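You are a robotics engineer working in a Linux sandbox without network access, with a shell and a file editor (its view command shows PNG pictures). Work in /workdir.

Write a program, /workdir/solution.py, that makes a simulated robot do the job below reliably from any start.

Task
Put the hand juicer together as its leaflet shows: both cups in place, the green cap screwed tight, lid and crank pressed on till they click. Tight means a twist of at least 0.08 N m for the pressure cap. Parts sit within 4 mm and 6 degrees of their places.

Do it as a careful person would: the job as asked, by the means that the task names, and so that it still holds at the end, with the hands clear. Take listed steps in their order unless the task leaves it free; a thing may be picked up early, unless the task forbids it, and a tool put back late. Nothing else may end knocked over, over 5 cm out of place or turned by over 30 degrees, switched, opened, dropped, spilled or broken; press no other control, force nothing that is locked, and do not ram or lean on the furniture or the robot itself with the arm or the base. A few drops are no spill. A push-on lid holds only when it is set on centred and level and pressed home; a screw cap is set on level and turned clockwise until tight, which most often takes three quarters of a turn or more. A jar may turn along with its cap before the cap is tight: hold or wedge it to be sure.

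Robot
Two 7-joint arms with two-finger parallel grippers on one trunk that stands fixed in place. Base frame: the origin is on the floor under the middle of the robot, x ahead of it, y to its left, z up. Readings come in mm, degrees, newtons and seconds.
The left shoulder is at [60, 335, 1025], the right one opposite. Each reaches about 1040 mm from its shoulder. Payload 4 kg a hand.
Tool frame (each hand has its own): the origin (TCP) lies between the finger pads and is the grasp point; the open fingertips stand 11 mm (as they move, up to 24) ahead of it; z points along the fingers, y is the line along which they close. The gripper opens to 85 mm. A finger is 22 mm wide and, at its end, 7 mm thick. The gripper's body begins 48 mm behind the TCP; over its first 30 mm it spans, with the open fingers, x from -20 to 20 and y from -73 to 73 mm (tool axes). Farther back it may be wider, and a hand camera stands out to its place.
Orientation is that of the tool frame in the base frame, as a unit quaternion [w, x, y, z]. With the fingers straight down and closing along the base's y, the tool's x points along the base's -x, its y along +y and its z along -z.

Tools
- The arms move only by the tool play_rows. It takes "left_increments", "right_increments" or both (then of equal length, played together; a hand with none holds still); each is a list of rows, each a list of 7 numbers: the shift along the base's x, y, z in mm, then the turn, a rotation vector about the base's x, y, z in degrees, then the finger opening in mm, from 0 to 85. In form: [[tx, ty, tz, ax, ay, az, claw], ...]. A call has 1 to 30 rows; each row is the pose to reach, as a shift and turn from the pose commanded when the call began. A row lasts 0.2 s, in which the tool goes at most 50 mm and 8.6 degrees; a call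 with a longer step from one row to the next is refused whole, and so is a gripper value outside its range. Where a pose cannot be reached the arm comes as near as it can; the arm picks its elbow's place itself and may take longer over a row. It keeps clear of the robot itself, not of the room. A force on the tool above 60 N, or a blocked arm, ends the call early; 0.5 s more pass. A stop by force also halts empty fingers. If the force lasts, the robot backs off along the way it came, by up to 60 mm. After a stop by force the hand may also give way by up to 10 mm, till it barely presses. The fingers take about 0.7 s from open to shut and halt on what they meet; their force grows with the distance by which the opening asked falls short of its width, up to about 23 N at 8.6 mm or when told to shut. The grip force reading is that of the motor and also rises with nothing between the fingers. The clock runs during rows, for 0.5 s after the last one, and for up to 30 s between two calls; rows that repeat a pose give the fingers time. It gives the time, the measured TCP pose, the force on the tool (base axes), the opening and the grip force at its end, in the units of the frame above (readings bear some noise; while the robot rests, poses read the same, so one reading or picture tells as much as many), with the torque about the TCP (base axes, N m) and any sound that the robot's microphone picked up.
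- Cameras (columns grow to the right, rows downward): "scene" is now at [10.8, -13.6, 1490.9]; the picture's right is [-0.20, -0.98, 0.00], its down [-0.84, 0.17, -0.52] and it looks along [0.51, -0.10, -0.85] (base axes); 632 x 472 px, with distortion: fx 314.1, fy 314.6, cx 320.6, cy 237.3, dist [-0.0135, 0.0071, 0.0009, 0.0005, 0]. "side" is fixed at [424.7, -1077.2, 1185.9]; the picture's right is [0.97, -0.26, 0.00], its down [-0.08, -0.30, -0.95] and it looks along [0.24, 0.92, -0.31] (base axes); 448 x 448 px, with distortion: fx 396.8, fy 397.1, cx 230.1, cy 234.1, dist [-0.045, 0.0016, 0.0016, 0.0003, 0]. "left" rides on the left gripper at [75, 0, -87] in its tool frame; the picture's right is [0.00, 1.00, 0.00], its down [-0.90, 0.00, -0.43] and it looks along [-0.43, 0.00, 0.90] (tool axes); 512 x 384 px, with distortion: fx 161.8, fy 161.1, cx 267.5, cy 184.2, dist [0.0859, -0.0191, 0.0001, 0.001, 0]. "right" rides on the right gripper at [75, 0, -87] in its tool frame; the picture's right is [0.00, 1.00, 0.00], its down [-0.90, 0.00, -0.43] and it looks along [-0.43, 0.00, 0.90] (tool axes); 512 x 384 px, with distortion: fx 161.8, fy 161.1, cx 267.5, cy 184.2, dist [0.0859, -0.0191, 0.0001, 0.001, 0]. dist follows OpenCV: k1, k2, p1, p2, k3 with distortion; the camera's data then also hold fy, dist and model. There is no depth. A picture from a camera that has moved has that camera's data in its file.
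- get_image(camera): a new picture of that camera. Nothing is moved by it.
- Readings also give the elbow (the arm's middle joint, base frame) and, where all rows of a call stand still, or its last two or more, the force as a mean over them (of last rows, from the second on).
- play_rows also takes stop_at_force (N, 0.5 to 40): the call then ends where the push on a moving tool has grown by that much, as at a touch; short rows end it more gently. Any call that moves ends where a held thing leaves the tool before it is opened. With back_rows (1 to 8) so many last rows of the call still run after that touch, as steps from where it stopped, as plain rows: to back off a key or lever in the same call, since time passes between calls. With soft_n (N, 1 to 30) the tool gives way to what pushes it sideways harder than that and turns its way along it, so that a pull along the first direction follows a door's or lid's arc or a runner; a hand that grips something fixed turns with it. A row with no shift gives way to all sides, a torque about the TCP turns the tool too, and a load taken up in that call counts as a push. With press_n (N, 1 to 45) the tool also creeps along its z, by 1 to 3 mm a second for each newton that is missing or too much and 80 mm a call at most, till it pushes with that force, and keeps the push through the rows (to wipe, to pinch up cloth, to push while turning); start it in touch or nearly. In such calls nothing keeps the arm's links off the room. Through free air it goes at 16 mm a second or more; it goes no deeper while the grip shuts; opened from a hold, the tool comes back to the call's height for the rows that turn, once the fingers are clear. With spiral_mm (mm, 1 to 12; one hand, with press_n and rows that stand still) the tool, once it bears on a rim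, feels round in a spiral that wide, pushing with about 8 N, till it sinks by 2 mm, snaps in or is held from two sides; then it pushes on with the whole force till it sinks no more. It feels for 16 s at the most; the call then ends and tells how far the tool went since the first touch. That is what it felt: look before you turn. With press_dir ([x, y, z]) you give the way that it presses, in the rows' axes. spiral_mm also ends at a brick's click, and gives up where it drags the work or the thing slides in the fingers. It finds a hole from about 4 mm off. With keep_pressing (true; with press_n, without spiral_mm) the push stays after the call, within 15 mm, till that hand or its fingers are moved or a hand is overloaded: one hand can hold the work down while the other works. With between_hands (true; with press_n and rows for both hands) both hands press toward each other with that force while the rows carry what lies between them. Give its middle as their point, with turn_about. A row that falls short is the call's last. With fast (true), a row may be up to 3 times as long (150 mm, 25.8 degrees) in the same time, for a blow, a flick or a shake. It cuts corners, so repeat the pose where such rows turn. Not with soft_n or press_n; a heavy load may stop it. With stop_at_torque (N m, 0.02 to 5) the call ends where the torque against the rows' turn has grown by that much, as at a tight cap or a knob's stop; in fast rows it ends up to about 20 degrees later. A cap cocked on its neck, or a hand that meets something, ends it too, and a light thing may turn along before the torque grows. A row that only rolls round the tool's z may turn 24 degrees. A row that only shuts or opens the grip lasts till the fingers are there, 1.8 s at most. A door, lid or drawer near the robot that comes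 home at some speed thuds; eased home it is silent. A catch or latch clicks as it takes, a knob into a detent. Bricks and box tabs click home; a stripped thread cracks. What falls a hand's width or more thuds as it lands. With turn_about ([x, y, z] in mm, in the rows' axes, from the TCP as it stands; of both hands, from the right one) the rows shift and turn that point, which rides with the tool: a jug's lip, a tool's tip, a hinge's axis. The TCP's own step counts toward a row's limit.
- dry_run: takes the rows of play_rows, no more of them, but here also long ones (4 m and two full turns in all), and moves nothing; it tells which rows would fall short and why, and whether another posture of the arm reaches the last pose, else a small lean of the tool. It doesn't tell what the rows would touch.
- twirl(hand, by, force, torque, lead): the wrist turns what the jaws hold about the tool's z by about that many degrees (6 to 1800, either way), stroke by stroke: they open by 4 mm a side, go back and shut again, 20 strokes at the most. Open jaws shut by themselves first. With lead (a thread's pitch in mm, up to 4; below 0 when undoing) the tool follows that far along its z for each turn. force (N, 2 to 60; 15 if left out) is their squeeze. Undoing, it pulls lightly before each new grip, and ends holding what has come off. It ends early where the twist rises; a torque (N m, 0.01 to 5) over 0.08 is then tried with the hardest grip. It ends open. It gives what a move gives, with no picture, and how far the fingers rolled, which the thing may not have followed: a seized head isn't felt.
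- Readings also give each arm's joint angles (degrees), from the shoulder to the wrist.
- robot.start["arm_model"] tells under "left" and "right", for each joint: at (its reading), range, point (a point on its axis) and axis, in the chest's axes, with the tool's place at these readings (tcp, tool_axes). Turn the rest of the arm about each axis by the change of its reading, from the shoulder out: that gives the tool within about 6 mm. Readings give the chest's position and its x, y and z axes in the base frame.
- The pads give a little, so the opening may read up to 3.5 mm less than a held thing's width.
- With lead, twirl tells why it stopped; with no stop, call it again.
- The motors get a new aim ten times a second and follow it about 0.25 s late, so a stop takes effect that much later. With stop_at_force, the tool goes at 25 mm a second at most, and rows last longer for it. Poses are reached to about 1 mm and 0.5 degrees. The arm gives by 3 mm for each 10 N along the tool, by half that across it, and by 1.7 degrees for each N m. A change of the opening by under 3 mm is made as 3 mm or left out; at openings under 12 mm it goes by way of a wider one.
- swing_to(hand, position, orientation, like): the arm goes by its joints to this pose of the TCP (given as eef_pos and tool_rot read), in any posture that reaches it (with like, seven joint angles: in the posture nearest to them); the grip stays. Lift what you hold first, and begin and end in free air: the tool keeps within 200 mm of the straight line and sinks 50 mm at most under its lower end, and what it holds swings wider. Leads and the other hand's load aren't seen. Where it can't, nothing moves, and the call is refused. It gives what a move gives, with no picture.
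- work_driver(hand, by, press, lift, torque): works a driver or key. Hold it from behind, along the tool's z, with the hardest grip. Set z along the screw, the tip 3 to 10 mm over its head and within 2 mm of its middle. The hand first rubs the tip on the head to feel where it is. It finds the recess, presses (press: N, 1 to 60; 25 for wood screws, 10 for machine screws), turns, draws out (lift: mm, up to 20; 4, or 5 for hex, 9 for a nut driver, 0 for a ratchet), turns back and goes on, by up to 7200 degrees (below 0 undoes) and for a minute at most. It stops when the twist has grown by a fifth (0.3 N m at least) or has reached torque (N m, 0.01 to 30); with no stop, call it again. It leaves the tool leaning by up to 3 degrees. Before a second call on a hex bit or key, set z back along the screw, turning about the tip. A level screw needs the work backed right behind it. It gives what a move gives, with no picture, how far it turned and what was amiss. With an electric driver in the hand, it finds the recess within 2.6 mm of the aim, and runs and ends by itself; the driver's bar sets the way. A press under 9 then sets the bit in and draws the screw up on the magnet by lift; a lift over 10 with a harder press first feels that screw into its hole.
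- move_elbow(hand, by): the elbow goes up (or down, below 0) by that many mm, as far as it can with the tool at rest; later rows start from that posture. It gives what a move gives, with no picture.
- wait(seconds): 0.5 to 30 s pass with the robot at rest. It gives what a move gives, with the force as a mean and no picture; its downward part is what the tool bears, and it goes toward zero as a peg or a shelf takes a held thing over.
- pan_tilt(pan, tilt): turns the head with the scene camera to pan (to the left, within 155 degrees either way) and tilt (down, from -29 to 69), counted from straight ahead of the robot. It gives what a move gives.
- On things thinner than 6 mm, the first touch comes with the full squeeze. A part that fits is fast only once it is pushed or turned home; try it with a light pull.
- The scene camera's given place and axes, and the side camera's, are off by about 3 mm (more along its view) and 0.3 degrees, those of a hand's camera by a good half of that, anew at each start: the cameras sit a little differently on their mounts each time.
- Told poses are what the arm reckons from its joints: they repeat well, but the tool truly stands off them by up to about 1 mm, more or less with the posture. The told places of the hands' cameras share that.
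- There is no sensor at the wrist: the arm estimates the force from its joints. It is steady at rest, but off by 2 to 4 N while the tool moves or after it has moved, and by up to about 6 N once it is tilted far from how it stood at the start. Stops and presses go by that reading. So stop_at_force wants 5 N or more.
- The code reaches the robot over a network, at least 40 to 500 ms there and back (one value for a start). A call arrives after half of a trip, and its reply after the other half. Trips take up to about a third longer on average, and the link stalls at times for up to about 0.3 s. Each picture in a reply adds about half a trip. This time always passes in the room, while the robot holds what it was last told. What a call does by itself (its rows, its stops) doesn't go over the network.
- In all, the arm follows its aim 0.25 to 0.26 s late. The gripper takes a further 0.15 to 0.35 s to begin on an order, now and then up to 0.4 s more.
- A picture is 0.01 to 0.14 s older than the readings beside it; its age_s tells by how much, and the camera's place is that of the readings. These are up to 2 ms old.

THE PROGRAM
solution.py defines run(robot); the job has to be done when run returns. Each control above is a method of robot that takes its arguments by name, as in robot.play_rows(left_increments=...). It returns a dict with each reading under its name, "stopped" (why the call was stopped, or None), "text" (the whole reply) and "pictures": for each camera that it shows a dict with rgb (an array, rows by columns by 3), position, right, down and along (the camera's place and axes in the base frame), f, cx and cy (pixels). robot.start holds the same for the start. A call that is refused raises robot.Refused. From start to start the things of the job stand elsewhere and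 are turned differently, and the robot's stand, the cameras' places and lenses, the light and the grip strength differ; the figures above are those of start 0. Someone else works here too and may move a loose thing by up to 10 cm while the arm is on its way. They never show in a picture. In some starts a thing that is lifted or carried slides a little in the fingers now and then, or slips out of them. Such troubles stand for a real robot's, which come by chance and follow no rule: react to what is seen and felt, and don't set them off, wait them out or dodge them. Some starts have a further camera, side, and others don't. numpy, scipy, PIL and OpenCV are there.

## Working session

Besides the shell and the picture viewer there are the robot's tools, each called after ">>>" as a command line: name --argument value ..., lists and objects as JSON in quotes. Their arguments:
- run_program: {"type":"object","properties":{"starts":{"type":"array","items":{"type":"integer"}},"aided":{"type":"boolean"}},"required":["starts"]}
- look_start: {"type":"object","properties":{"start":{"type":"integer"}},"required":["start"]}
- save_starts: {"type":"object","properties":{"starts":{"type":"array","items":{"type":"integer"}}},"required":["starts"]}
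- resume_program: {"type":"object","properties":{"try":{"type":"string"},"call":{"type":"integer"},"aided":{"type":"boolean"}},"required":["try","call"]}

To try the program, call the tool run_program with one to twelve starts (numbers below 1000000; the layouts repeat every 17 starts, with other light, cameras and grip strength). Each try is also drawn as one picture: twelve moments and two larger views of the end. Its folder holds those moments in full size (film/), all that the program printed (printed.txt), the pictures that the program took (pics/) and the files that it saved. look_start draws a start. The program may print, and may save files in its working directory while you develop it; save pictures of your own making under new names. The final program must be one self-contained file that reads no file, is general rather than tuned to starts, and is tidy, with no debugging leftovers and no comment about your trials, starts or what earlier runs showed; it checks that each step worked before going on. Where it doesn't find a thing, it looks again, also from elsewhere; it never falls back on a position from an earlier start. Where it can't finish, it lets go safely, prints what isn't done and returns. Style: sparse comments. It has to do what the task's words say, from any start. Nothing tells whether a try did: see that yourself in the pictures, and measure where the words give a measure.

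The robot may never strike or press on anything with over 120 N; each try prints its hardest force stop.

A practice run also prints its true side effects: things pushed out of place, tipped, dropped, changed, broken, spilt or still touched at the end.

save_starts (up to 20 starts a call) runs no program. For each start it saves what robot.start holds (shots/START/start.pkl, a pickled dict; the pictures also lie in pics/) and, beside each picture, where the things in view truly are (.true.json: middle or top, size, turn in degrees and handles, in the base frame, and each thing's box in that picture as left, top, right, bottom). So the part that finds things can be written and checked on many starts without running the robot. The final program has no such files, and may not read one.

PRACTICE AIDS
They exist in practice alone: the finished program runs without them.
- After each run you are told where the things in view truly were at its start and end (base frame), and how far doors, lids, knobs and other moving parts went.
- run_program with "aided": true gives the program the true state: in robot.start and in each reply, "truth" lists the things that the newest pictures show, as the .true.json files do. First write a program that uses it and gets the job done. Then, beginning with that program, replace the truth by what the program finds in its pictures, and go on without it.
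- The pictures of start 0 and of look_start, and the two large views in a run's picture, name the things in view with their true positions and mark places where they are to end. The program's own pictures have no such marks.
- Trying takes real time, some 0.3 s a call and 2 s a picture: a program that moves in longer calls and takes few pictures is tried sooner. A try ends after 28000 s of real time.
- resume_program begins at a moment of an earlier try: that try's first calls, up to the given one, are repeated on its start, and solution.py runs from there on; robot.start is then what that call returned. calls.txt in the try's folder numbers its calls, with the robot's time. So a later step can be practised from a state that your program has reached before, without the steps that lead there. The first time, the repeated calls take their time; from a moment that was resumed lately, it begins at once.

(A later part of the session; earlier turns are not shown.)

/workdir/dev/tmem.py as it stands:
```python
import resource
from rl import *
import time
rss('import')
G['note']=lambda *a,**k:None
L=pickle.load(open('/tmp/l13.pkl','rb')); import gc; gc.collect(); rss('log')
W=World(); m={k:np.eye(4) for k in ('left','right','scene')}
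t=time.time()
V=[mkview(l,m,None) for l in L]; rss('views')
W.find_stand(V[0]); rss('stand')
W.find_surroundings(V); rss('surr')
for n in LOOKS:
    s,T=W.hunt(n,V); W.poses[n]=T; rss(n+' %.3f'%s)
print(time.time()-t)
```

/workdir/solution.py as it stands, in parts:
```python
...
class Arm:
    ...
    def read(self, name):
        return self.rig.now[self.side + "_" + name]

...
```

```bash
cd /workdir/dev; cat f_plan.py
```

```text
# ---------------------------------------------------------------- planning

# Where a part is gripped: the axis and height, the width there, how far the fingertips reach past, a wall's radius,
# the angles that the fingers may make with the part's axis, and a price for holds that are less sure.
LEANS = (0, 8, 12, 16, 20, 24, 35, 45, 55, 62, 70, 90, 110, 125, 135, 145, 160, 180)
Hold = namedtuple("Hold", "at height width depth radius leans price", defaults=[0.0, LEANS, 0.0])
AXIS = (0, 0)
CUP_HOLDS = [Hold(AXIS, 48, 56.5, 12), Hold(AXIS, 34, 55, 8, price=0.5), Hold(AXIS, 59, 4, 6, 26.7, (35, 45, 55), 12)]
HOLDS = {
    "pulp cup": CUP_HOLDS,
    "juice cup": CUP_HOLDS,
    "bowl": [Hold(AXIS, 62, 10, 12), Hold(AXIS, 64, 4, 9, 55.5, price=0.5)],
    "cap": [Hold(AXIS, 11, 29, 4), Hold(AXIS, 14, 29, 2.5, price=0.5)],
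    "seal": [Hold(AXIS, 6.5, 39, 4.5)],
    "strainer": [Hold(AXIS, 67, 4.5, 4, 43.5), Hold(AXIS, -6, 47.7, 9, leans=LEANS[9:], price=0.5),
                 Hold(AXIS, 80.5, 4.5, 8, 43.5, (62, 66, 68), 1)],
    "auger": [Hold(AXIS, 122, 13.8, 12), Hold(AXIS, 85, 13.8, 4, price=0.5)],
    "lid": [Hold((0, CHUTE_Y), 45, 32.5, 9)],
    "pusher": [Hold(AXIS, 34, 33.6, 4)],
    "crank": [Hold(AXIS, 13, 26, 8), Hold((0, KNOB_Y), 33, 22.5, 7, price=0.5)],
}
DEAREST = 40.0
Grasp = namedtuple("Grasp", "hold lean kind point tool")
Plan = namedtuple("Plan", "cost arm grasp opening goal")


def grasp_by(name, index, azimuth, lean, flip):
    hold = HOLDS[name][index]
    point = shift(*hold.at, hold.height) @ rz(azimuth) @ shift(y=hold.radius)
    tool = point @ DOWN @ rz(flip) @ ry(lean) @ shift(z=hold.depth - tip_of(hold.width))
    return Grasp(hold, lean, (index, lean, flip), point[:3, 3], tool)


@functools.lru_cache(None)
def grasps(name):
    return [grasp_by(name, i, azimuth, sign * lean, flip) for i, hold in enumerate(HOLDS[name]) for azimuth in range(0, 360, 15)
            for lean in hold.leans for sign in (1, -1)[:1 + (0 < lean < 180)] for flip in (0, 180)[:1 + (hold.radius > 0)]]


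def seating_price(grasp):
    return abs(grasp.lean) / 10 if grasp.kind[0] == 0 and abs(grasp.lean) <= 24 else np.inf


def backed(T, distance):
    return T @ shift(z=-distance)


def overdraft(margin):
    """The price of going below a margin, which is done by 3 mm at most and only for want of another way."""
    return 0.0 if margin >= 0 else 5 - 6 * margin if margin > -3 else np.inf


def shortfall(gap, least, ample):
    return 3 * np.clip((ample - gap) / (ample - least), 0, 1) ** 2 + overdraft(gap - least)


def slant(tools):
    tilt = angle(tools[..., :3, 2], -UP)
    return np.where(tilt < 73, (np.maximum(tilt - 45, 0) / 13) ** 2, np.inf)


def distrust(arm, tools, failed):
    """The price of tool poses for being like those at which this arm has failed."""
    return sum(3.0 * ((norm(tools[..., :3, 3] - T[:3, 3]) < 25) & (angle(tools[..., :3, 0], T[:3, 0]) < 40))
               for tried, T in failed if tried is arm)


def touching(point, R, opening):
    """The tool's pose, turned by R, in which the lowest part of its fingertips is at the point."""
    tips = apply(R, [(x, s * (opening / 2 + y), tip_of(opening)) for x in (-10, 10) for y in (0, 7) for s in (-1, 1)])
    return frame(point - tips[tips[:, 2] < tips[:, 2].min() + 0.3].mean(0)) @ R


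class Planner:
    """Chooses grasps, places, viewpoints and routes among the things of the world, less the one being handled."""

    def __init__(self, rig, world, name=None):
        self.rig, self.world, self.name = rig, world, name
        self.cloud = np.vstack([apply(T, shape.cloud) for shape, T in world.others(name, "board")] + world.shadows())

    def floor_gap(self, points):
        return (points[:, 2] - self.world.ground(points, 4)).min()

    def hand_over_floor(self, T, opening):
        pieces = hand_pieces(opening)
        return min(self.floor_gap(apply(T, np.vstack(pieces[:2]))), self.floor_gap(apply(T, np.vstack(pieces[2:]))) - 4)

    def load_gap(self, P, cloud):
        shape = SHAPES[self.name]
        near = apply(inv(P), cloud[norm(cloud - apply(P, shape.middle)) < shape.radius + 25])
        return shape.distance(near).min(initial=30)

    def room(self, arm, T, opening, load=None):
        """The least gap round a hand at T, and round the part that it holds at the pose load in its own frame."""
        cloud = np.vstack([self.cloud, apply(arm.other.pose, hand_cloud())])
        gaps = [hand_gaps(T, opening, cloud).min(), self.hand_over_floor(T, opening), (arm.distance(T) - 152) / 2]
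        if load is not None:
            gaps += [self.load_gap(T @ load, cloud), self.floor_gap(apply(T @ load, SHAPES[self.name].hull))]
        return min(gaps)

    def foot(self, arm, T, opening, load):
        """Where the way up from T turns vertical: at T, or farther back along the fingers if that is clearer."""
        def clearance(back):
            poses = [backed(T, d) for d in range(25, back + 1, 25)]
            poses += [arm.raised(backed(T, back), backed(T, back)[2, 3] + z) for z in (25, 50, 80, 120)]
            folded = max(330 - arm.posture(backed(T, back))[0], 0)
            return min([10] + [self.room(arm, P, opening, load) for P in poses]) - back / 50 - folded / 10

        return backed(T, max((0, 50, 100), key=clearance))

    def route(self, arm, B, opening, load=None):
        """Poses that lead up, across and down to B, as low as is safe. The fingers take the opening after the way up."""
        A, end = self.foot(arm, arm.pose, arm.read("opening"), load), self.foot(arm, B, opening, load)
        best = 0.0, None
        for rise in range(0, 400, 25):
            top = min(A[2, 3], end[2, 3]) + rise
            a, b = arm.raised(A, top), arm.raised(end, top)
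            across, gap = arm.sweep(a, b), self.room(arm, a, max(opening, arm.read("opening")), load)
            if rise and arm.posture(np.array(across))[1].max() > 113 and best[0] > 5:
                break
            for T in across[::2] + across[1::2]:
                gap = min(gap, self.room(arm, T, opening, load))
                if gap <= best[0]:
                    break
            else:
                up, down = ([E] + [arm.raised(E, z) for z in np.arange(E[2, 3] + 30, top, 30)] for E in (A, end))
                best = gap + 1, (up + [a], across, down[::-1] + [B])
                if gap > 18:
                    break
        if best[0] < 5:
            raise Trouble("there is no clear way for the %s hand" % arm.side)
        return best[1]

    def inland(self, arm, load, goal):
        """Where the held part should begin to rise and turn for the tool pose goal: not at the table's edge."""
        A, opening, here = arm.pose, arm.read("opening"), self.world.middle(self.name)
        if self.world.brink(here) < 0.2 or here[2] > BOARD_Z + 150:
            return A
        steps, least = np.mgrid[0:301:30, -300:301:30, 0:1].reshape(3, -1).T, min(9, self.room(arm, A, opening, load) - 2)
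        crowding = np.exp(-cKDTree(self.cloud[:, :2]).query((here + steps)[:, :2])[0] / 50)
        costs = 1000 * self.world.brink(here + steps) + 300 * crowding + norm(steps) + norm((goal[:3, 3] - A[:3, 3] - steps)[:, :2])
        for step in itertools.takewhile(np.any, steps[np.argsort(costs)]):
            B = frame(step) @ A
            above = [arm.raised(B, z) for z in np.arange(B[2, 3] + 20, max(goal[2, 3], B[2, 3] + 30), 40)]
            if (arm.strain(np.array(above + [B])).max() < 4 and all(self.room(arm, T, opening, load) > 22 for T in above)
                    and all(self.room(arm, T, opening, load) > least for T in paced(A, [B], 15))):
                return B
        return A

    def viewpoints(self, arms, target, size, distance, slopes, earlier=(), avoid=None):
        """Arms and tool poses for a good look at the target from a new side, the best first."""
        upward = np.clip(30 - np.degrees(np.arctan(size / distance)), 0, 14)
        sights = np.array([frame(target) @ rz(a) @ ry(180 - s) @ shift(z=-distance) for a in range(0, 360, 30) for s in slopes])
        aims = np.array([rz(roll) @ inv(frame(LENS) @ ry(-upward) @ rx(side)) for roll in range(0, 360, 30) for side in (-25, 0, 25)])
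        ways, poses = sights[:, :3, 2], sights[:, None] @ aims
        probes = target + 0.5 * min(size, 30) * vec((1, 0, 1), (-1, 0, 1), (0, 1, 1), (0, -1, 1))
        others = [(shape, T) for shape, T in self.world.others("board") if norm(apply(T, shape.middle) - target) > 1]
        sight = 2.5 * np.maximum(ways[:, 0], 0) + [4 * covered(probes, S[:3, 3], others).mean() for S in sights]
        for eye in earlier:
            sight += np.maximum(60 - angle(ways, target - eye), 0) / 8
        costs = np.array([sight[:, None] + arm.strain(poses) + angle(poses[..., :3, 2], -UP) / 30
                          + norm(poses[..., :3, 3] - arm.pose[:3, 3]) / 400
                          + np.abs(arm.posture(poses)[2] - arm.posture(arm.pose)[2]) / 150 for arm in arms])
        for index in np.argsort(costs, None)[:min(400, np.isfinite(costs).sum())]:
            k, i, j = np.unravel_index(index, costs.shape)
            arm, T = arms[k], poses[i, j]
            line = target - ways[i] * np.arange(25, distance, 8)[:, None]
            if (arm.sign * (T - arm.other.pose)[1, 3] > -30 and hand_gaps(arm.other.pose, arm.other.read("opening"), line).min() > 8
                    and self.room(arm, T, 85) > 20 and (avoid is None or hand_gaps(T, 85, avoid).min() > 20)):
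                yield arm, T

    def at_part(self, P, grasp):
        """The tool's pose for this grasp of the part at P, lifted as need be to keep the fingers off the floor."""
        T = P @ grasp.tool
        return shift(z=max(0, 1.5 - self.hand_over_floor(T, grasp.hold.width))) @ T

    def pick_cost(self, arm, P, grasp, limit):
        """What it costs to take the part at P this way, if less than the limit, and the opening to come with."""
        T, width = self.at_part(P, grasp), grasp.hold.width
        touch, own = apply(inv(T) @ P, grasp.point), apply(P, SHAPES[self.name].cloud)
        closed = hand_gaps(T, width, own, 5)
        margins = tip_of(width) - touch[2] - 2, 7 - abs(touch[0]), closed[:2].min() + 2.5, closed[2:].min() - 0.3
        base = sum(map(overdraft, margins)) + norm(T[:3, 3] - (P @ grasp.tool)[:3, 3]) / 4
        way_in = [T, backed(T, 22), backed(T, 45)] + [arm.raised(backed(T, 45), T[2, 3] + z) for z in (75, 120)]
        best = np.inf, None
        for spare, price in ((22, 0), (12, 1)):
            opening, cost = min(width + spare, 85), base + price
            if cost < limit:
                cost += shortfall(min(hand_gaps(Q, opening, own, 5).min() for Q in way_in[:3]), 2, 4.5)
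                cost += shortfall(self.hand_over_floor(T, opening), 0.8, 1.2) + 0.3 * arm.strain(way_in[2])
            for Q in way_in:
                if cost < limit:
                    cost += shortfall(hand_gaps(Q, opening, self.cloud, 12).min(), 2.5, 10) / 2
            if cost < limit:
                best = limit, _ = cost, opening
        return best

    def taking(self, P, usable, onward=(0, 0)):
        """The arms and grasps for the part at P, the least awkward first; onward is each arm's price for what follows."""
        tools = P @ np.array([g.tool for g in usable])
        options = [(cost, arm, g) for arm, more in zip(self.rig.arms, onward)
                   for cost, g in zip(arm.strain(tools) + slant(tools) + more, usable) if cost < np.inf]
        return sorted(options, key=lambda o: o[0]) or [(np.inf, None, None)]

    def taking_cost(self, P, usable, onward=(0, 0)):
        best = DEAREST
        for cost, arm, grasp in self.taking(P, usable, onward):
            if cost >= best or best < 1:
                break
            best = min(best, cost + self.pick_cost(arm, P, grasp, best - cost)[0])
        return best

    def put_cost(self, arm, P, grasp, entry):
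        T, width = self.at_part(P, grasp), grasp.hold.width
        cost = 2 * shortfall(-norm(T[:3, 3] - (P @ grasp.tool)[:3, 3]), -5.5 if self.name == "seal" else -3.5, 0) + slant(T)
        cost += arm.strain(shift(z=entry) @ T) + 0.3 * arm.strain(backed(T, 45))
        for Q, spare in ((T, 10), (T, 0), (backed(T, 22), 10), (backed(T, 45), 10), (shift(z=entry / 2) @ T, 0), (shift(z=entry) @ T, 0)):
            if cost < np.inf:
                cost += shortfall(hand_gaps(Q, width + spare, self.cloud, 12).min(), 1.2, 8) / 3
        return cost

    def plan(self, goals, prices, entry, price_of, failed=(), sequel=lambda i: 0):
        """The cheapest way to bring the part to one of the goal poses, by a grasp for which price_of is finite.

        sequel gives the further price of a goal, which takes long to reckon.
        """
        P, goals, options = self.world.poses[self.name], np.array(goals), []
        usable = [g for g in grasps(self.name) if price_of(g) < np.inf]
        tools = P @ np.array([g.tool for g in usable])
        for arm in self.rig.arms:
            costs = arm.strain(tools) + slant(tools) + distrust(arm, tools, failed)
            options += [(c + price_of(g), arm, g) for c, g in zip(costs, usable) if c < np.inf]
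        best, put = Plan(DEAREST, None, None, None, None), {}
        for cost, arm, grasp in sorted(options, key=lambda o: o[0]):
            strains = arm.strain(goals @ grasp.tool) + prices
            if cost + (strains + slant(goals @ grasp.tool)).min() >= best.cost:
                continue
            more, opening = self.pick_cost(arm, P, grasp, best.cost - cost - strains.min())
            for i in np.argsort(strains)[:60]:
                total = cost + more + strains[i]
                if total >= best.cost:
                    break
                key = arm, grasp.kind, (goals[i] @ grasp.tool).round(1).tobytes()
                if key not in put:
                    put[key] = self.put_cost(arm, goals[i], grasp, entry)
                total += put[key]
                if total < best.cost and total + sequel(i) < best.cost:
                    best = Plan(total + sequel(i), arm, grasp, opening, goals[i])
        return best if best.arm else None

    def free_places(self, R):
        """Poses on open parts of the board for the part turned by R and then to any heading, with their prices."""
        shape, stand = SHAPES[self.name], self.world.poses["stand"][:3, 3]
        size = norm((apply(R, shape.hull - shape.middle))[:, :2]).max()
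        grid = np.mgrid[-390:391:20, -140:141:20, 12:13].reshape(3, -1).T
        grid = apply(self.world.poses["board"], grid[(np.abs(grid[:, :2]) + size < (405, 160)).all(1)])
        gaps = cKDTree(self.cloud[:, :2]).query(grid[:, :2])[0] - size
        prices = (np.maximum(70 - gaps, 0) / 25 + np.abs(grid[:, 0] - 470) / 200 + np.abs(grid[:, 1] - stand[1]) / 300
                  + norm(grid - self.world.middle(self.name)) / 400 + 4 * self.world.brink(grid))
        chosen = []
        for i in np.argsort(prices):
            if gaps[i] > 10 and len(chosen) < 10 and all(norm(grid[i] - grid[j]) > 50 for j in chosen):
                chosen.append(i)
        goals = [self.world.rested(self.name, frame(grid[i]) @ rz(a) @ R @ frame(-shape.middle)) for i in chosen for a in range(0, 360, 30)]
        return goals, np.repeat(prices[chosen], 12)

    def seating_costs(self, seats, entry):
        """For each arm and each grasp that may seat the part: by how much that is dearer than by the best."""
        def cost(arm, grasp):
            strains = arm.strain(np.array(seats) @ grasp.tool)
            return strains.min() + seating_price(grasp) + self.put_cost(arm, seats[strains.argmin()], grasp, entry)

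        costs = np.array([[cost(arm, g) for g in grasps(self.name) if seating_price(g) < np.inf] for arm in self.rig.arms])
        return costs - min(costs.min(), DEAREST)

    def relay(self, tilt, price, failed, onward):
        """A plan that sets the part on the board with this tilt, where it is easy to take for the next step."""
        @functools.lru_cache(None)
        def sequel(k):
            return self.taking_cost(places[k], usable, onward) - least[k]

        usable = [g for g in grasps(self.name) if g.kind[0] == 0 and (35 <= abs(g.lean) <= 45 if tilt else seating_price(g) < np.inf)]
        places, prices = self.free_places(ry(tilt))
        least = [self.taking(P, usable, onward)[0][0] for P in places]
        on_end = abs(self.world.poses[self.name][2, 2]) > 0.9
        rolls = (0,) if not tilt or SHAPES[self.name].keyed else range(0, 360, 30) if on_end else (0, -15, 15, -30, 30)
        goals, prices = [P @ rz(a) for P in places for a in rolls], np.repeat(prices + least + price, len(rolls))
        return goals and self.plan(goals, prices, 30, lambda g: g.hold.price, failed, lambda i: sequel(i // len(rolls)))

    def regrasp(self, failed, onward=(0, 0)):
        """A plan that stands the part upright on the board, or else lays it so that this can be done next."""
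        plans = []
        for tilt, price in [(0, 0)] + [(t, 6) for t in LOOKS[self.name].tilts if 60 < abs(t) < 120]:
            if not any(plan.cost < price for plan in plans):
                plans += filter(None, [self.relay(tilt, price, failed, (0, 0) if tilt else onward)])
        return min(plans, key=lambda plan: plan.cost, default=None)

    def place_for(self, load, tilt, failed):
        """A free place at which the held part can be set down with this tilt, if there is one."""
        goals, prices = self.free_places(ry(tilt))
        grasp, arm = load.plan.grasp, load.arm
        costs = [price + arm.strain(P @ grasp.tool) + distrust(arm, P @ grasp.tool, failed) + self.put_cost(arm, P, grasp, 30)
                 for P, price in zip(goals, prices)]
        return goals[np.argmin(costs)] if min(costs, default=np.inf) < np.inf else None

    def handiest(self, choices, opening, rise):
        """Of several (price, poses) for an empty hand that comes from rise above, the arm and poses that suit best."""
        ranked = [(price + arm.strain(np.array(poses + [shift(z=rise) @ poses[0]])).max(), arm, poses)
                  for price, poses in choices for arm in self.rig.arms]
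        best = np.inf, None, None
        for cost, arm, poses in sorted(ranked, key=lambda r: r[0]):
            if cost < best[0]:
                way = poses + [shift(z=z) @ poses[0] for z in np.arange(15, rise, 15)]
                cost += shortfall(min(hand_gaps(T, opening, self.cloud, 12).min() for T in way), 1, 6)
                best = min(best, (cost, arm, poses), key=lambda r: r[0])
        if not best[1]:
            raise Trouble("neither hand can get there")
        return best[1:]
```

```bash
cd /workdir/dev; ls /tmp/l13.pkl; (python3 tmem.py | tail -12) & (timeout 500 python3 tplan.py 0 3 8 2>&1 | tail -12); wait; python3 fin.py; wc ../solution.py
```

```text
/tmp/l13.pkl
surr now 217 peak 222 MB
bowl 0.642 now 233 peak 240 MB
lid 0.685 now 240 peak 254 MB
strainer 0.412 now 246 peak 258 MB
pulp cup 0.543 now 246 peak 258 MB
auger 0.465 now 248 peak 260 MB
seal 0.757 now 254 peak 260 MB
pusher 0.580 now 254 peak 260 MB
crank 0.600 now 254 peak 260 MB
cap 0.473 now 248 peak 261 MB
juice cup 0.398 now 247 peak 261 MB
67.69678449630737
0: pul:l(0, 0) 0.0, in[150  30] 0.07, jui:r(0, 0) 0.0, in[90  0] 0.07, bow:l(0, 12) 2.1, cap:l(0, 16) 1.8, sea:r(0, 0) 0.0, in[ 90 120] 0.11, str:r(2, 68)>[ 724. -348.] 18.3, str:r(0, 0) 1.2, aug:r(0, 8) 0.8, in[150  90] 0.07, lid:r(0, 12) 1.4, press0, pus:r(0, 8) 1.9, in[180 -60] 0.05, cra:r(0, 45)>[ 681. -395.] 7.4, in[  90 -270] 0.16, cra:r(0, 8) 1.0, press8 | 526s sim, 43s cpu
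3: pul:l(0, -12) 1.3, in[180   0] 0.06, jui:r(0, 110)>[ 573. -376.] 8.6, jui:r(0, -24) 8.6, bow:l(0, 0) 0.1, cap:l(0, 90)>[509. 228.] 7.7, cap:l(0, -24) 6.0, sea:r(0, 0) 0.0, str:r(1, 70)>[ 556. -315.] 9.5, str:r(0, 16) 7.8, aug:r(0, 0) 0.0, lid:r(0, 0) 0.0, press0, pus:r(0, 0) 0.9, in[ 120 -180] 0.08, cra:r(1, 70)>[ 607. -284.] 10.5, in[ 30 -30] 0.28, cra:r(0, 0) 0.2, press0 | 575s sim, 64s cpu
8: pul:l(0, 0) 0.2, in[120  30] 0.07, jui:r(0, -125)>[ 547. -192.] 9.6, in[120  30] 0.19, jui:r(0, -24) 5.2, bow:l(0, 0) 0.0, cap:l(0, 0) 0.0, sea:l(0, 0) 0.2, in[ 90 120] 0.09, str:r(0, 0) 1.2, aug:r(0, 8) 1.0, in[120 150] 0.05, lid:r(0, 8) 2.1, press0, pus:l(0, 0) 1.0, cra:r(0, 45)>[ 638. -257.] 6.8, in[ 180 -180] 0.03, cra:r(0, 0) 1.1, press0 | 544s sim, 38s cpu
unused in creases {'gap'}
never used: set()
2116 lines, longest 149
  2116  13814 106896 ../solution.py
```

```bash
cd /workdir/dev; cat d_arm.py; cat fin.py
```

```text
# ---------------------------------------------------------------- arms

UPPER_ARM, FOREARM, WRIST_TO_TCP, REACH = 420.8, 314.3, 309.5, 724.0
DOWN = frame(R=np.diag([-1.0, 1.0, -1.0]))
LENS = vec(75, 0, -87)
HOME_JOINTS = [-60, 24, -56, 92, 21, 75, 1]
LOWEST_ELBOW = 1040.0


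class Trouble(Exception):
    tries = 1


class Lost(Trouble):
    tries = 4


def pointing(p, yaw=0.0, lean=0.0):
    """A tool pose whose camera looks toward the heading yaw, with the fingers swung that way by lean."""
    return frame(p) @ rz(yaw) @ ry(-lean) @ DOWN


class Arm:
    def __init__(self, rig, side):
        self.rig, self.side = rig, side
        self.sign = 1 if side == "left" else -1
        self.model, self.chest = rig.robot.start["arm_model"][side], vec(*rig.now["chest position"])
        self.shoulder = self.chest + self.model["point"][1]
        self.home = pointing((440, 480 * self.sign, 1030), 180)
        self.grip = 85.0

    def read(self, name):
        return self.rig.now[self.side + "_" + name]

    @property
    def other(self):
        return self.rig.arms[self.side == "left"]

    @property
    def pose(self):
        w, x, y, z = self.read("tool_rot")
        return frame(self.read("eef_pos"), Rotation.from_quat([x, y, z, w]).as_matrix())

    @property
    def swivel(self):
        """How far the elbow is swung outward from its highest place."""
        along, elbow = unit(apply(self.pose, (0, 0, -WRIST_TO_TCP)) - self.shoulder), self.read("elbow") - self.shoulder
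        up = unit(UP - along * along[2])
        return heading((elbow @ up, self.sign * elbow @ np.cross(up, along)))

    def tool_at(self, joints):
        """The tool's pose at these joint angles."""
        T = frame(self.chest)
        for point, axis, change in zip(self.model["point"], self.model["axis"], joints - vec(*self.model["at"])):
            T = T @ frame(point, turn(unit(axis) * change)) @ frame(-vec(*point))
        return T @ frame(self.model["tcp"], np.transpose(self.model["tool_axes"]))

    def forearm(self, p, z, swivel=20.0):
        """The forearm's direction for a tool at p that points along z, and the wrist's distance from the shoulder."""
        span = p - WRIST_TO_TCP * z - self.shoulder
        along, d = unit(span), np.clip(norm(span), 200, UPPER_ARM + FOREARM - 1)[..., None]
        cosine = (FOREARM ** 2 + d * d - UPPER_ARM ** 2) / (2 * FOREARM * d)
        up = unit(UP - along * along[..., 2:])
        elbow = np.cos(np.radians(swivel)) * up + np.sin(np.radians(swivel)) * self.sign * np.cross(up, along)
        return along * cosine - elbow * np.sqrt(1 - cosine ** 2), norm(span)

    def posture(self, T):
        """Stretch in mm, wrist bend and wrist roll in degrees."""
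        x, z = T[..., :3, 0], T[..., :3, 2]
        fore, reach = self.forearm(T[..., :3, 3], z)
        return reach, angle(fore, z), np.degrees(np.arctan2(dot(np.cross(fore, x), z), dot(fore, x)))

    def cramped(self, wrist):
        """By how much the wrist is too near the body."""
        return 190 + 0.35 * np.maximum(100 - self.sign * wrist[..., 1], 0) - wrist[..., 0]

    def forearm_axes(self, p, z):
        """The way in which the elbow bends the forearm, its hinge, and the forearm's direction."""
        fore = self.forearm(p, z)[0]
        hinge = unit(np.cross(p - WRIST_TO_TCP * z - self.shoulder, fore))
        return np.cross(hinge, fore), hinge, fore

    def flexion(self, p, z):
        """How far the wrist bends, and to which side, counted from the way in which the elbow bends."""
        inward, hinge, fore = self.forearm_axes(p, z)
        return angle(z, fore), np.degrees(np.arctan2(dot(z, hinge), dot(z, inward)))

    def flexed(self, p, z):
        """For a way through the places p, directions from the first of z to the last in which the wrist bends evenly."""
        bend, side = (np.radians(np.linspace(a[0], a[-1], len(p)))[:, None] for a in self.flexion(p, z))
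        for _ in range(10):
            inward, hinge, fore = self.forearm_axes(p, z)
            z = unit(z + np.cos(bend) * fore + np.sin(bend) * (np.cos(side) * inward + np.sin(side) * hinge))
        return z

    def strain(self, T):
        """How awkward the poses are; infinite beyond the arm's range."""
        p, z, (reach, bend, roll) = T[..., :3, 3], T[..., :3, 2], self.posture(T)
        wrist, straight = p - WRIST_TO_TCP * z, np.min([angle(self.forearm(p, z, s)[0], z) for s in (-10, 20, 50)], 0)
        hard = np.maximum([(reach - REACH) / 40 + 1, (bend - 95) / 15, (np.abs(roll) - 110) / 40], 0)
        soft = np.maximum([(400 - reach) / 65, (44 - straight) / 18, (np.abs(self.flexion(p, z)[1]) - 70) / 40,
                           self.cramped(wrist) / 60 + 1, -self.sign * wrist[..., 1] / 110 - 1], 0)
        cost = (hard ** 2).sum(0) + (soft ** 4).sum(0) + np.maximum(-self.sign * p[..., 1], 0) / 300
        return np.where((hard.max(0) > 1) | (soft.max(0) > 1.5), np.inf, cost)

    def limb(self, T):
        """Points along the middle of hand, wrist and forearm."""
        p, z, t = T[:3, 3], T[:3, 2], np.linspace(0, 1, 8)[:, None]
        return np.vstack([p - z * (110 + t * (WRIST_TO_TCP - 110)), p - z * WRIST_TO_TCP - t * FOREARM * self.forearm(p, z)[0]])

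    def distance(self, T):
        return norm(self.limb(T)[:, None] - self.other.limb(self.other.pose)).min()

    def drawn_in(self, p, z, least=0.0):
        """The place near p, at its height, that keeps the wrist within the arm's range and least from the shoulder."""
        p = p + vec(max(self.cramped(p - WRIST_TO_TCP * z), 0), 0, 0)
        span = p - WRIST_TO_TCP * z - self.shoulder
        limits = np.sqrt(np.maximum(vec(least, REACH) ** 2 - span[2] ** 2, 1))
        return p + (np.clip(norm(span[:2]), *limits) - norm(span[:2])) * unit(vec(*span[:2], 0))

    def raised(self, T, height):
        return frame(self.drawn_in(vec(*T[:2, 3], max(height, T[2, 3])), T[:3, 2]), T[:3, :3])

    def sweep(self, A, B):
        """Poses from A to B in which the wrist neither straightens nor meets a stop."""
        joint = self.sign * self.read("joint angles")[6]
        first, last = joint + wrap(self.posture(A)[2] - joint), self.posture(B)[2]
        count = int(max(apart(A, B)[0] / 25, angle(A[:3, 2], B[:3, 2]) / 8, abs(last - first) / 12)) + 2
        straight, poses, least = np.linspace(A, B, count), [], min(self.posture(A)[0], self.posture(B)[0], 400)
        places, ways = straight[:, :3, 3], unit(straight[:, :3, 2])
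        bend, side = self.flexion(places, ways)
        if bend.min() < min(bend[0], bend[-1], 38) - 5 or np.abs(np.diff(side)).max() > 180:
            ways = self.flexed(places, ways)
        for p, z, roll in list(zip(places, ways, np.linspace(first, last, count)))[1:-1]:
            p = self.drawn_in(p, z, least)
            y = unit(np.cross(z, self.forearm(p, z)[0]))
            poses.append(frame(p, np.c_[np.cross(y, z), y, z]) @ rz(roll))
        return poses + [B]


def paced(start, poses, step=45.0, swing=8.0):
    """Rows that pass evenly through poses, no longer than step and swing."""
    knots = [start] + list(poses)
    cost = np.cumsum([0] + [max(d / step, a / swing, 1e-6) for d, a in map(apart, knots, knots[1:])])
    rows = []
    for c in np.linspace(0, cost[-1], int(np.ceil(cost[-1])) + 1)[1:]:
        i = min(np.searchsorted(cost, c), len(knots) - 1)
        rows.append(blend(knots[i - 1], knots[i], (c - cost[i - 1]) / (cost[i] - cost[i - 1])))
    return rows


class Rig:
    def __init__(self, robot):
        self.robot, self.now, self.clicks = robot, robot.start, 0
        self.arms = [Arm(self, side) for side in HANDS]

    def call(self, name, **options):
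        try:
            reply = getattr(self.robot, name)(**options)
        except self.robot.Refused as refusal:
            raise Trouble("the robot refused a move: %s" % refusal)
        self.clicks += any(word in str(reply.get("heard")) for word in ("snap", "click"))
        self.now = {**self.now, **reply}
        return self.now

    @staticmethod
    def rows(arm, start, poses):
        return [np.r_[T[:3, 3] - start[:3, 3], turn_of(T[:3, :3] @ start[:3, :3].T), arm.grip].tolist() for T in poses]

    def reaches(self, arm, poses):
        rows = self.rows(arm, arm.pose, poses[::-(len(poses) // 30 + 1)][::-1])
        try:
            return "fall short" not in self.robot.dry_run(**{arm.side + "_increments": rows})["text"]
        except self.robot.Refused:
            return True

    def play(self, paths, **options):
        """Moves the arms through their rows of poses; returns why it was stopped, if it was."""
        count = max(map(len, paths.values()))
        starts = {arm: arm.pose for arm in paths}
        for first in range(0, count, 30):
            rows = {}
            for arm, path in paths.items():
                part = [path[min(i, len(path) - 1)] for i in range(first, min(count, first + 30))]
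                rows[arm.side + "_increments"], starts[arm] = self.rows(arm, starts[arm], part), part[-1]
            if self.call("play_rows", **rows, **options)["stopped"]:
                break
        return self.now["stopped"]

    def go(self, arm, poses, step=45.0, swing=8.0, **options):
        return self.play({arm: paced(arm.pose, poses, step, swing) + [poses[-1]]}, **options)

    def twist(self, arm, degrees, pivot, **options):
        """Turns a hand that points down clockwise about the upright through the pivot; one that does not lean just rolls."""
        turns = np.linspace(0, degrees, int(degrees / 20) + 2)[1:]
        if angle(arm.pose[:3, 2], -UP) < 4:
            return self.play({arm: [arm.pose @ rz(a) for a in turns]}, **options)
        return self.go(arm, [frame(pivot) @ rz(-a) @ frame(-pivot) @ arm.pose for a in turns], **options)

    def untwist(self, arm):
        """Gives an arm that is at home its usual posture back, if it has drifted from it."""
        joints = vec(*arm.read("joint angles"))
        drift = np.abs(joints - HOME_JOINTS)
        if drift.max() > 35:
            stages = np.linspace(joints, HOME_JOINTS, int(drift[:6].max() / 70) + 2)[1:]
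            for like, T in zip(stages, [arm.tool_at(stage) for stage in stages[:-1]] + [arm.home]):
                x, y, z, w = Rotation.from_matrix(T[:3, :3]).as_quat().tolist()
                self.call("swing_to", hand=arm.side, position=T[:3, 3].tolist(), orientation=[w, x, y, z], like=like.tolist())

    def set_grip(self, arm, opening):
        arm.grip = float(np.clip(opening, 0, 85))
        self.play({arm: [arm.pose] * 2})
        return arm.read("opening")
"""Builds the final solution.py: the modules without the development hooks."""
import ast,sys
src=''.join(open(f'/workdir/dev/{m}.py').read() for m in 'a_geom b_hand b_parts c_vision d_arm e_find f_plan g_job'.split())
drop=set()
for n in ast.walk(ast.parse(src)):
    if isinstance(n,ast.Expr) and isinstance(n.value,ast.Call) and getattr(n.value.func,'id','') in('note','peek','checkpoint'):
        drop|=set(range(n.lineno,n.end_lineno+1))
out=''.join(l for i,l in enumerate(src.splitlines(True),1) if i not in drop)
tree=ast.parse(out)
for f in ast.walk(tree):
    if isinstance(f,ast.FunctionDef):
        st={n.id for n in ast.walk(f) if isinstance(n,ast.Name) and isinstance(n.ctx,ast.Store)}|{h.name for h in ast.walk(f) if isinstance(h,ast.ExceptHandler) and h.name}|{a.arg for a in f.args.args}
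        ld={n.id for n in ast.walk(f) if isinstance(n,ast.Name) and isinstance(n.ctx,ast.Load)}
        if st-ld-{'_','self'}: print('unused in',f.name,st-ld-{'_','self'})
used={n.id for n in ast.walk(tree) if isinstance(n,ast.Name) and isinstance(n.ctx,ast.Load)}|{n.attr for n in ast.walk(tree) if isinstance(n,ast.Attribute) and isinstance(n.ctx,ast.Load)}
defs={n.name for n in ast.walk(tree) if isinstance(n,(ast.FunctionDef,ast.ClassDef))}|{n.id for s in tree.body if isinstance(s,ast.Assign) for n in ast.walk(s) if isinstance(n,ast.Name) and isinstance(n.ctx,ast.Store)}|{n.attr for n in ast.walk(tree) if isinstance(n,ast.Attribute) and isinstance(n.ctx,ast.Store)}
print('never used:',defs-used-{'run','__init__'}); print(len(out.splitlines()),'lines, longest',max(map(len,out.splitlines())))
open(sys.argv[1] if sys.argv[1:] else '/workdir/solution.py','w').write(out)
```

```bash
cd /workdir; cp solution.py final_v2.py; grep -n "note(\|peek(\|checkpoint(\|__import__\|open(" solution.py; python3 -c "import ast;ast.parse(open('solution.py').read())"
```

```text
(no output)
```

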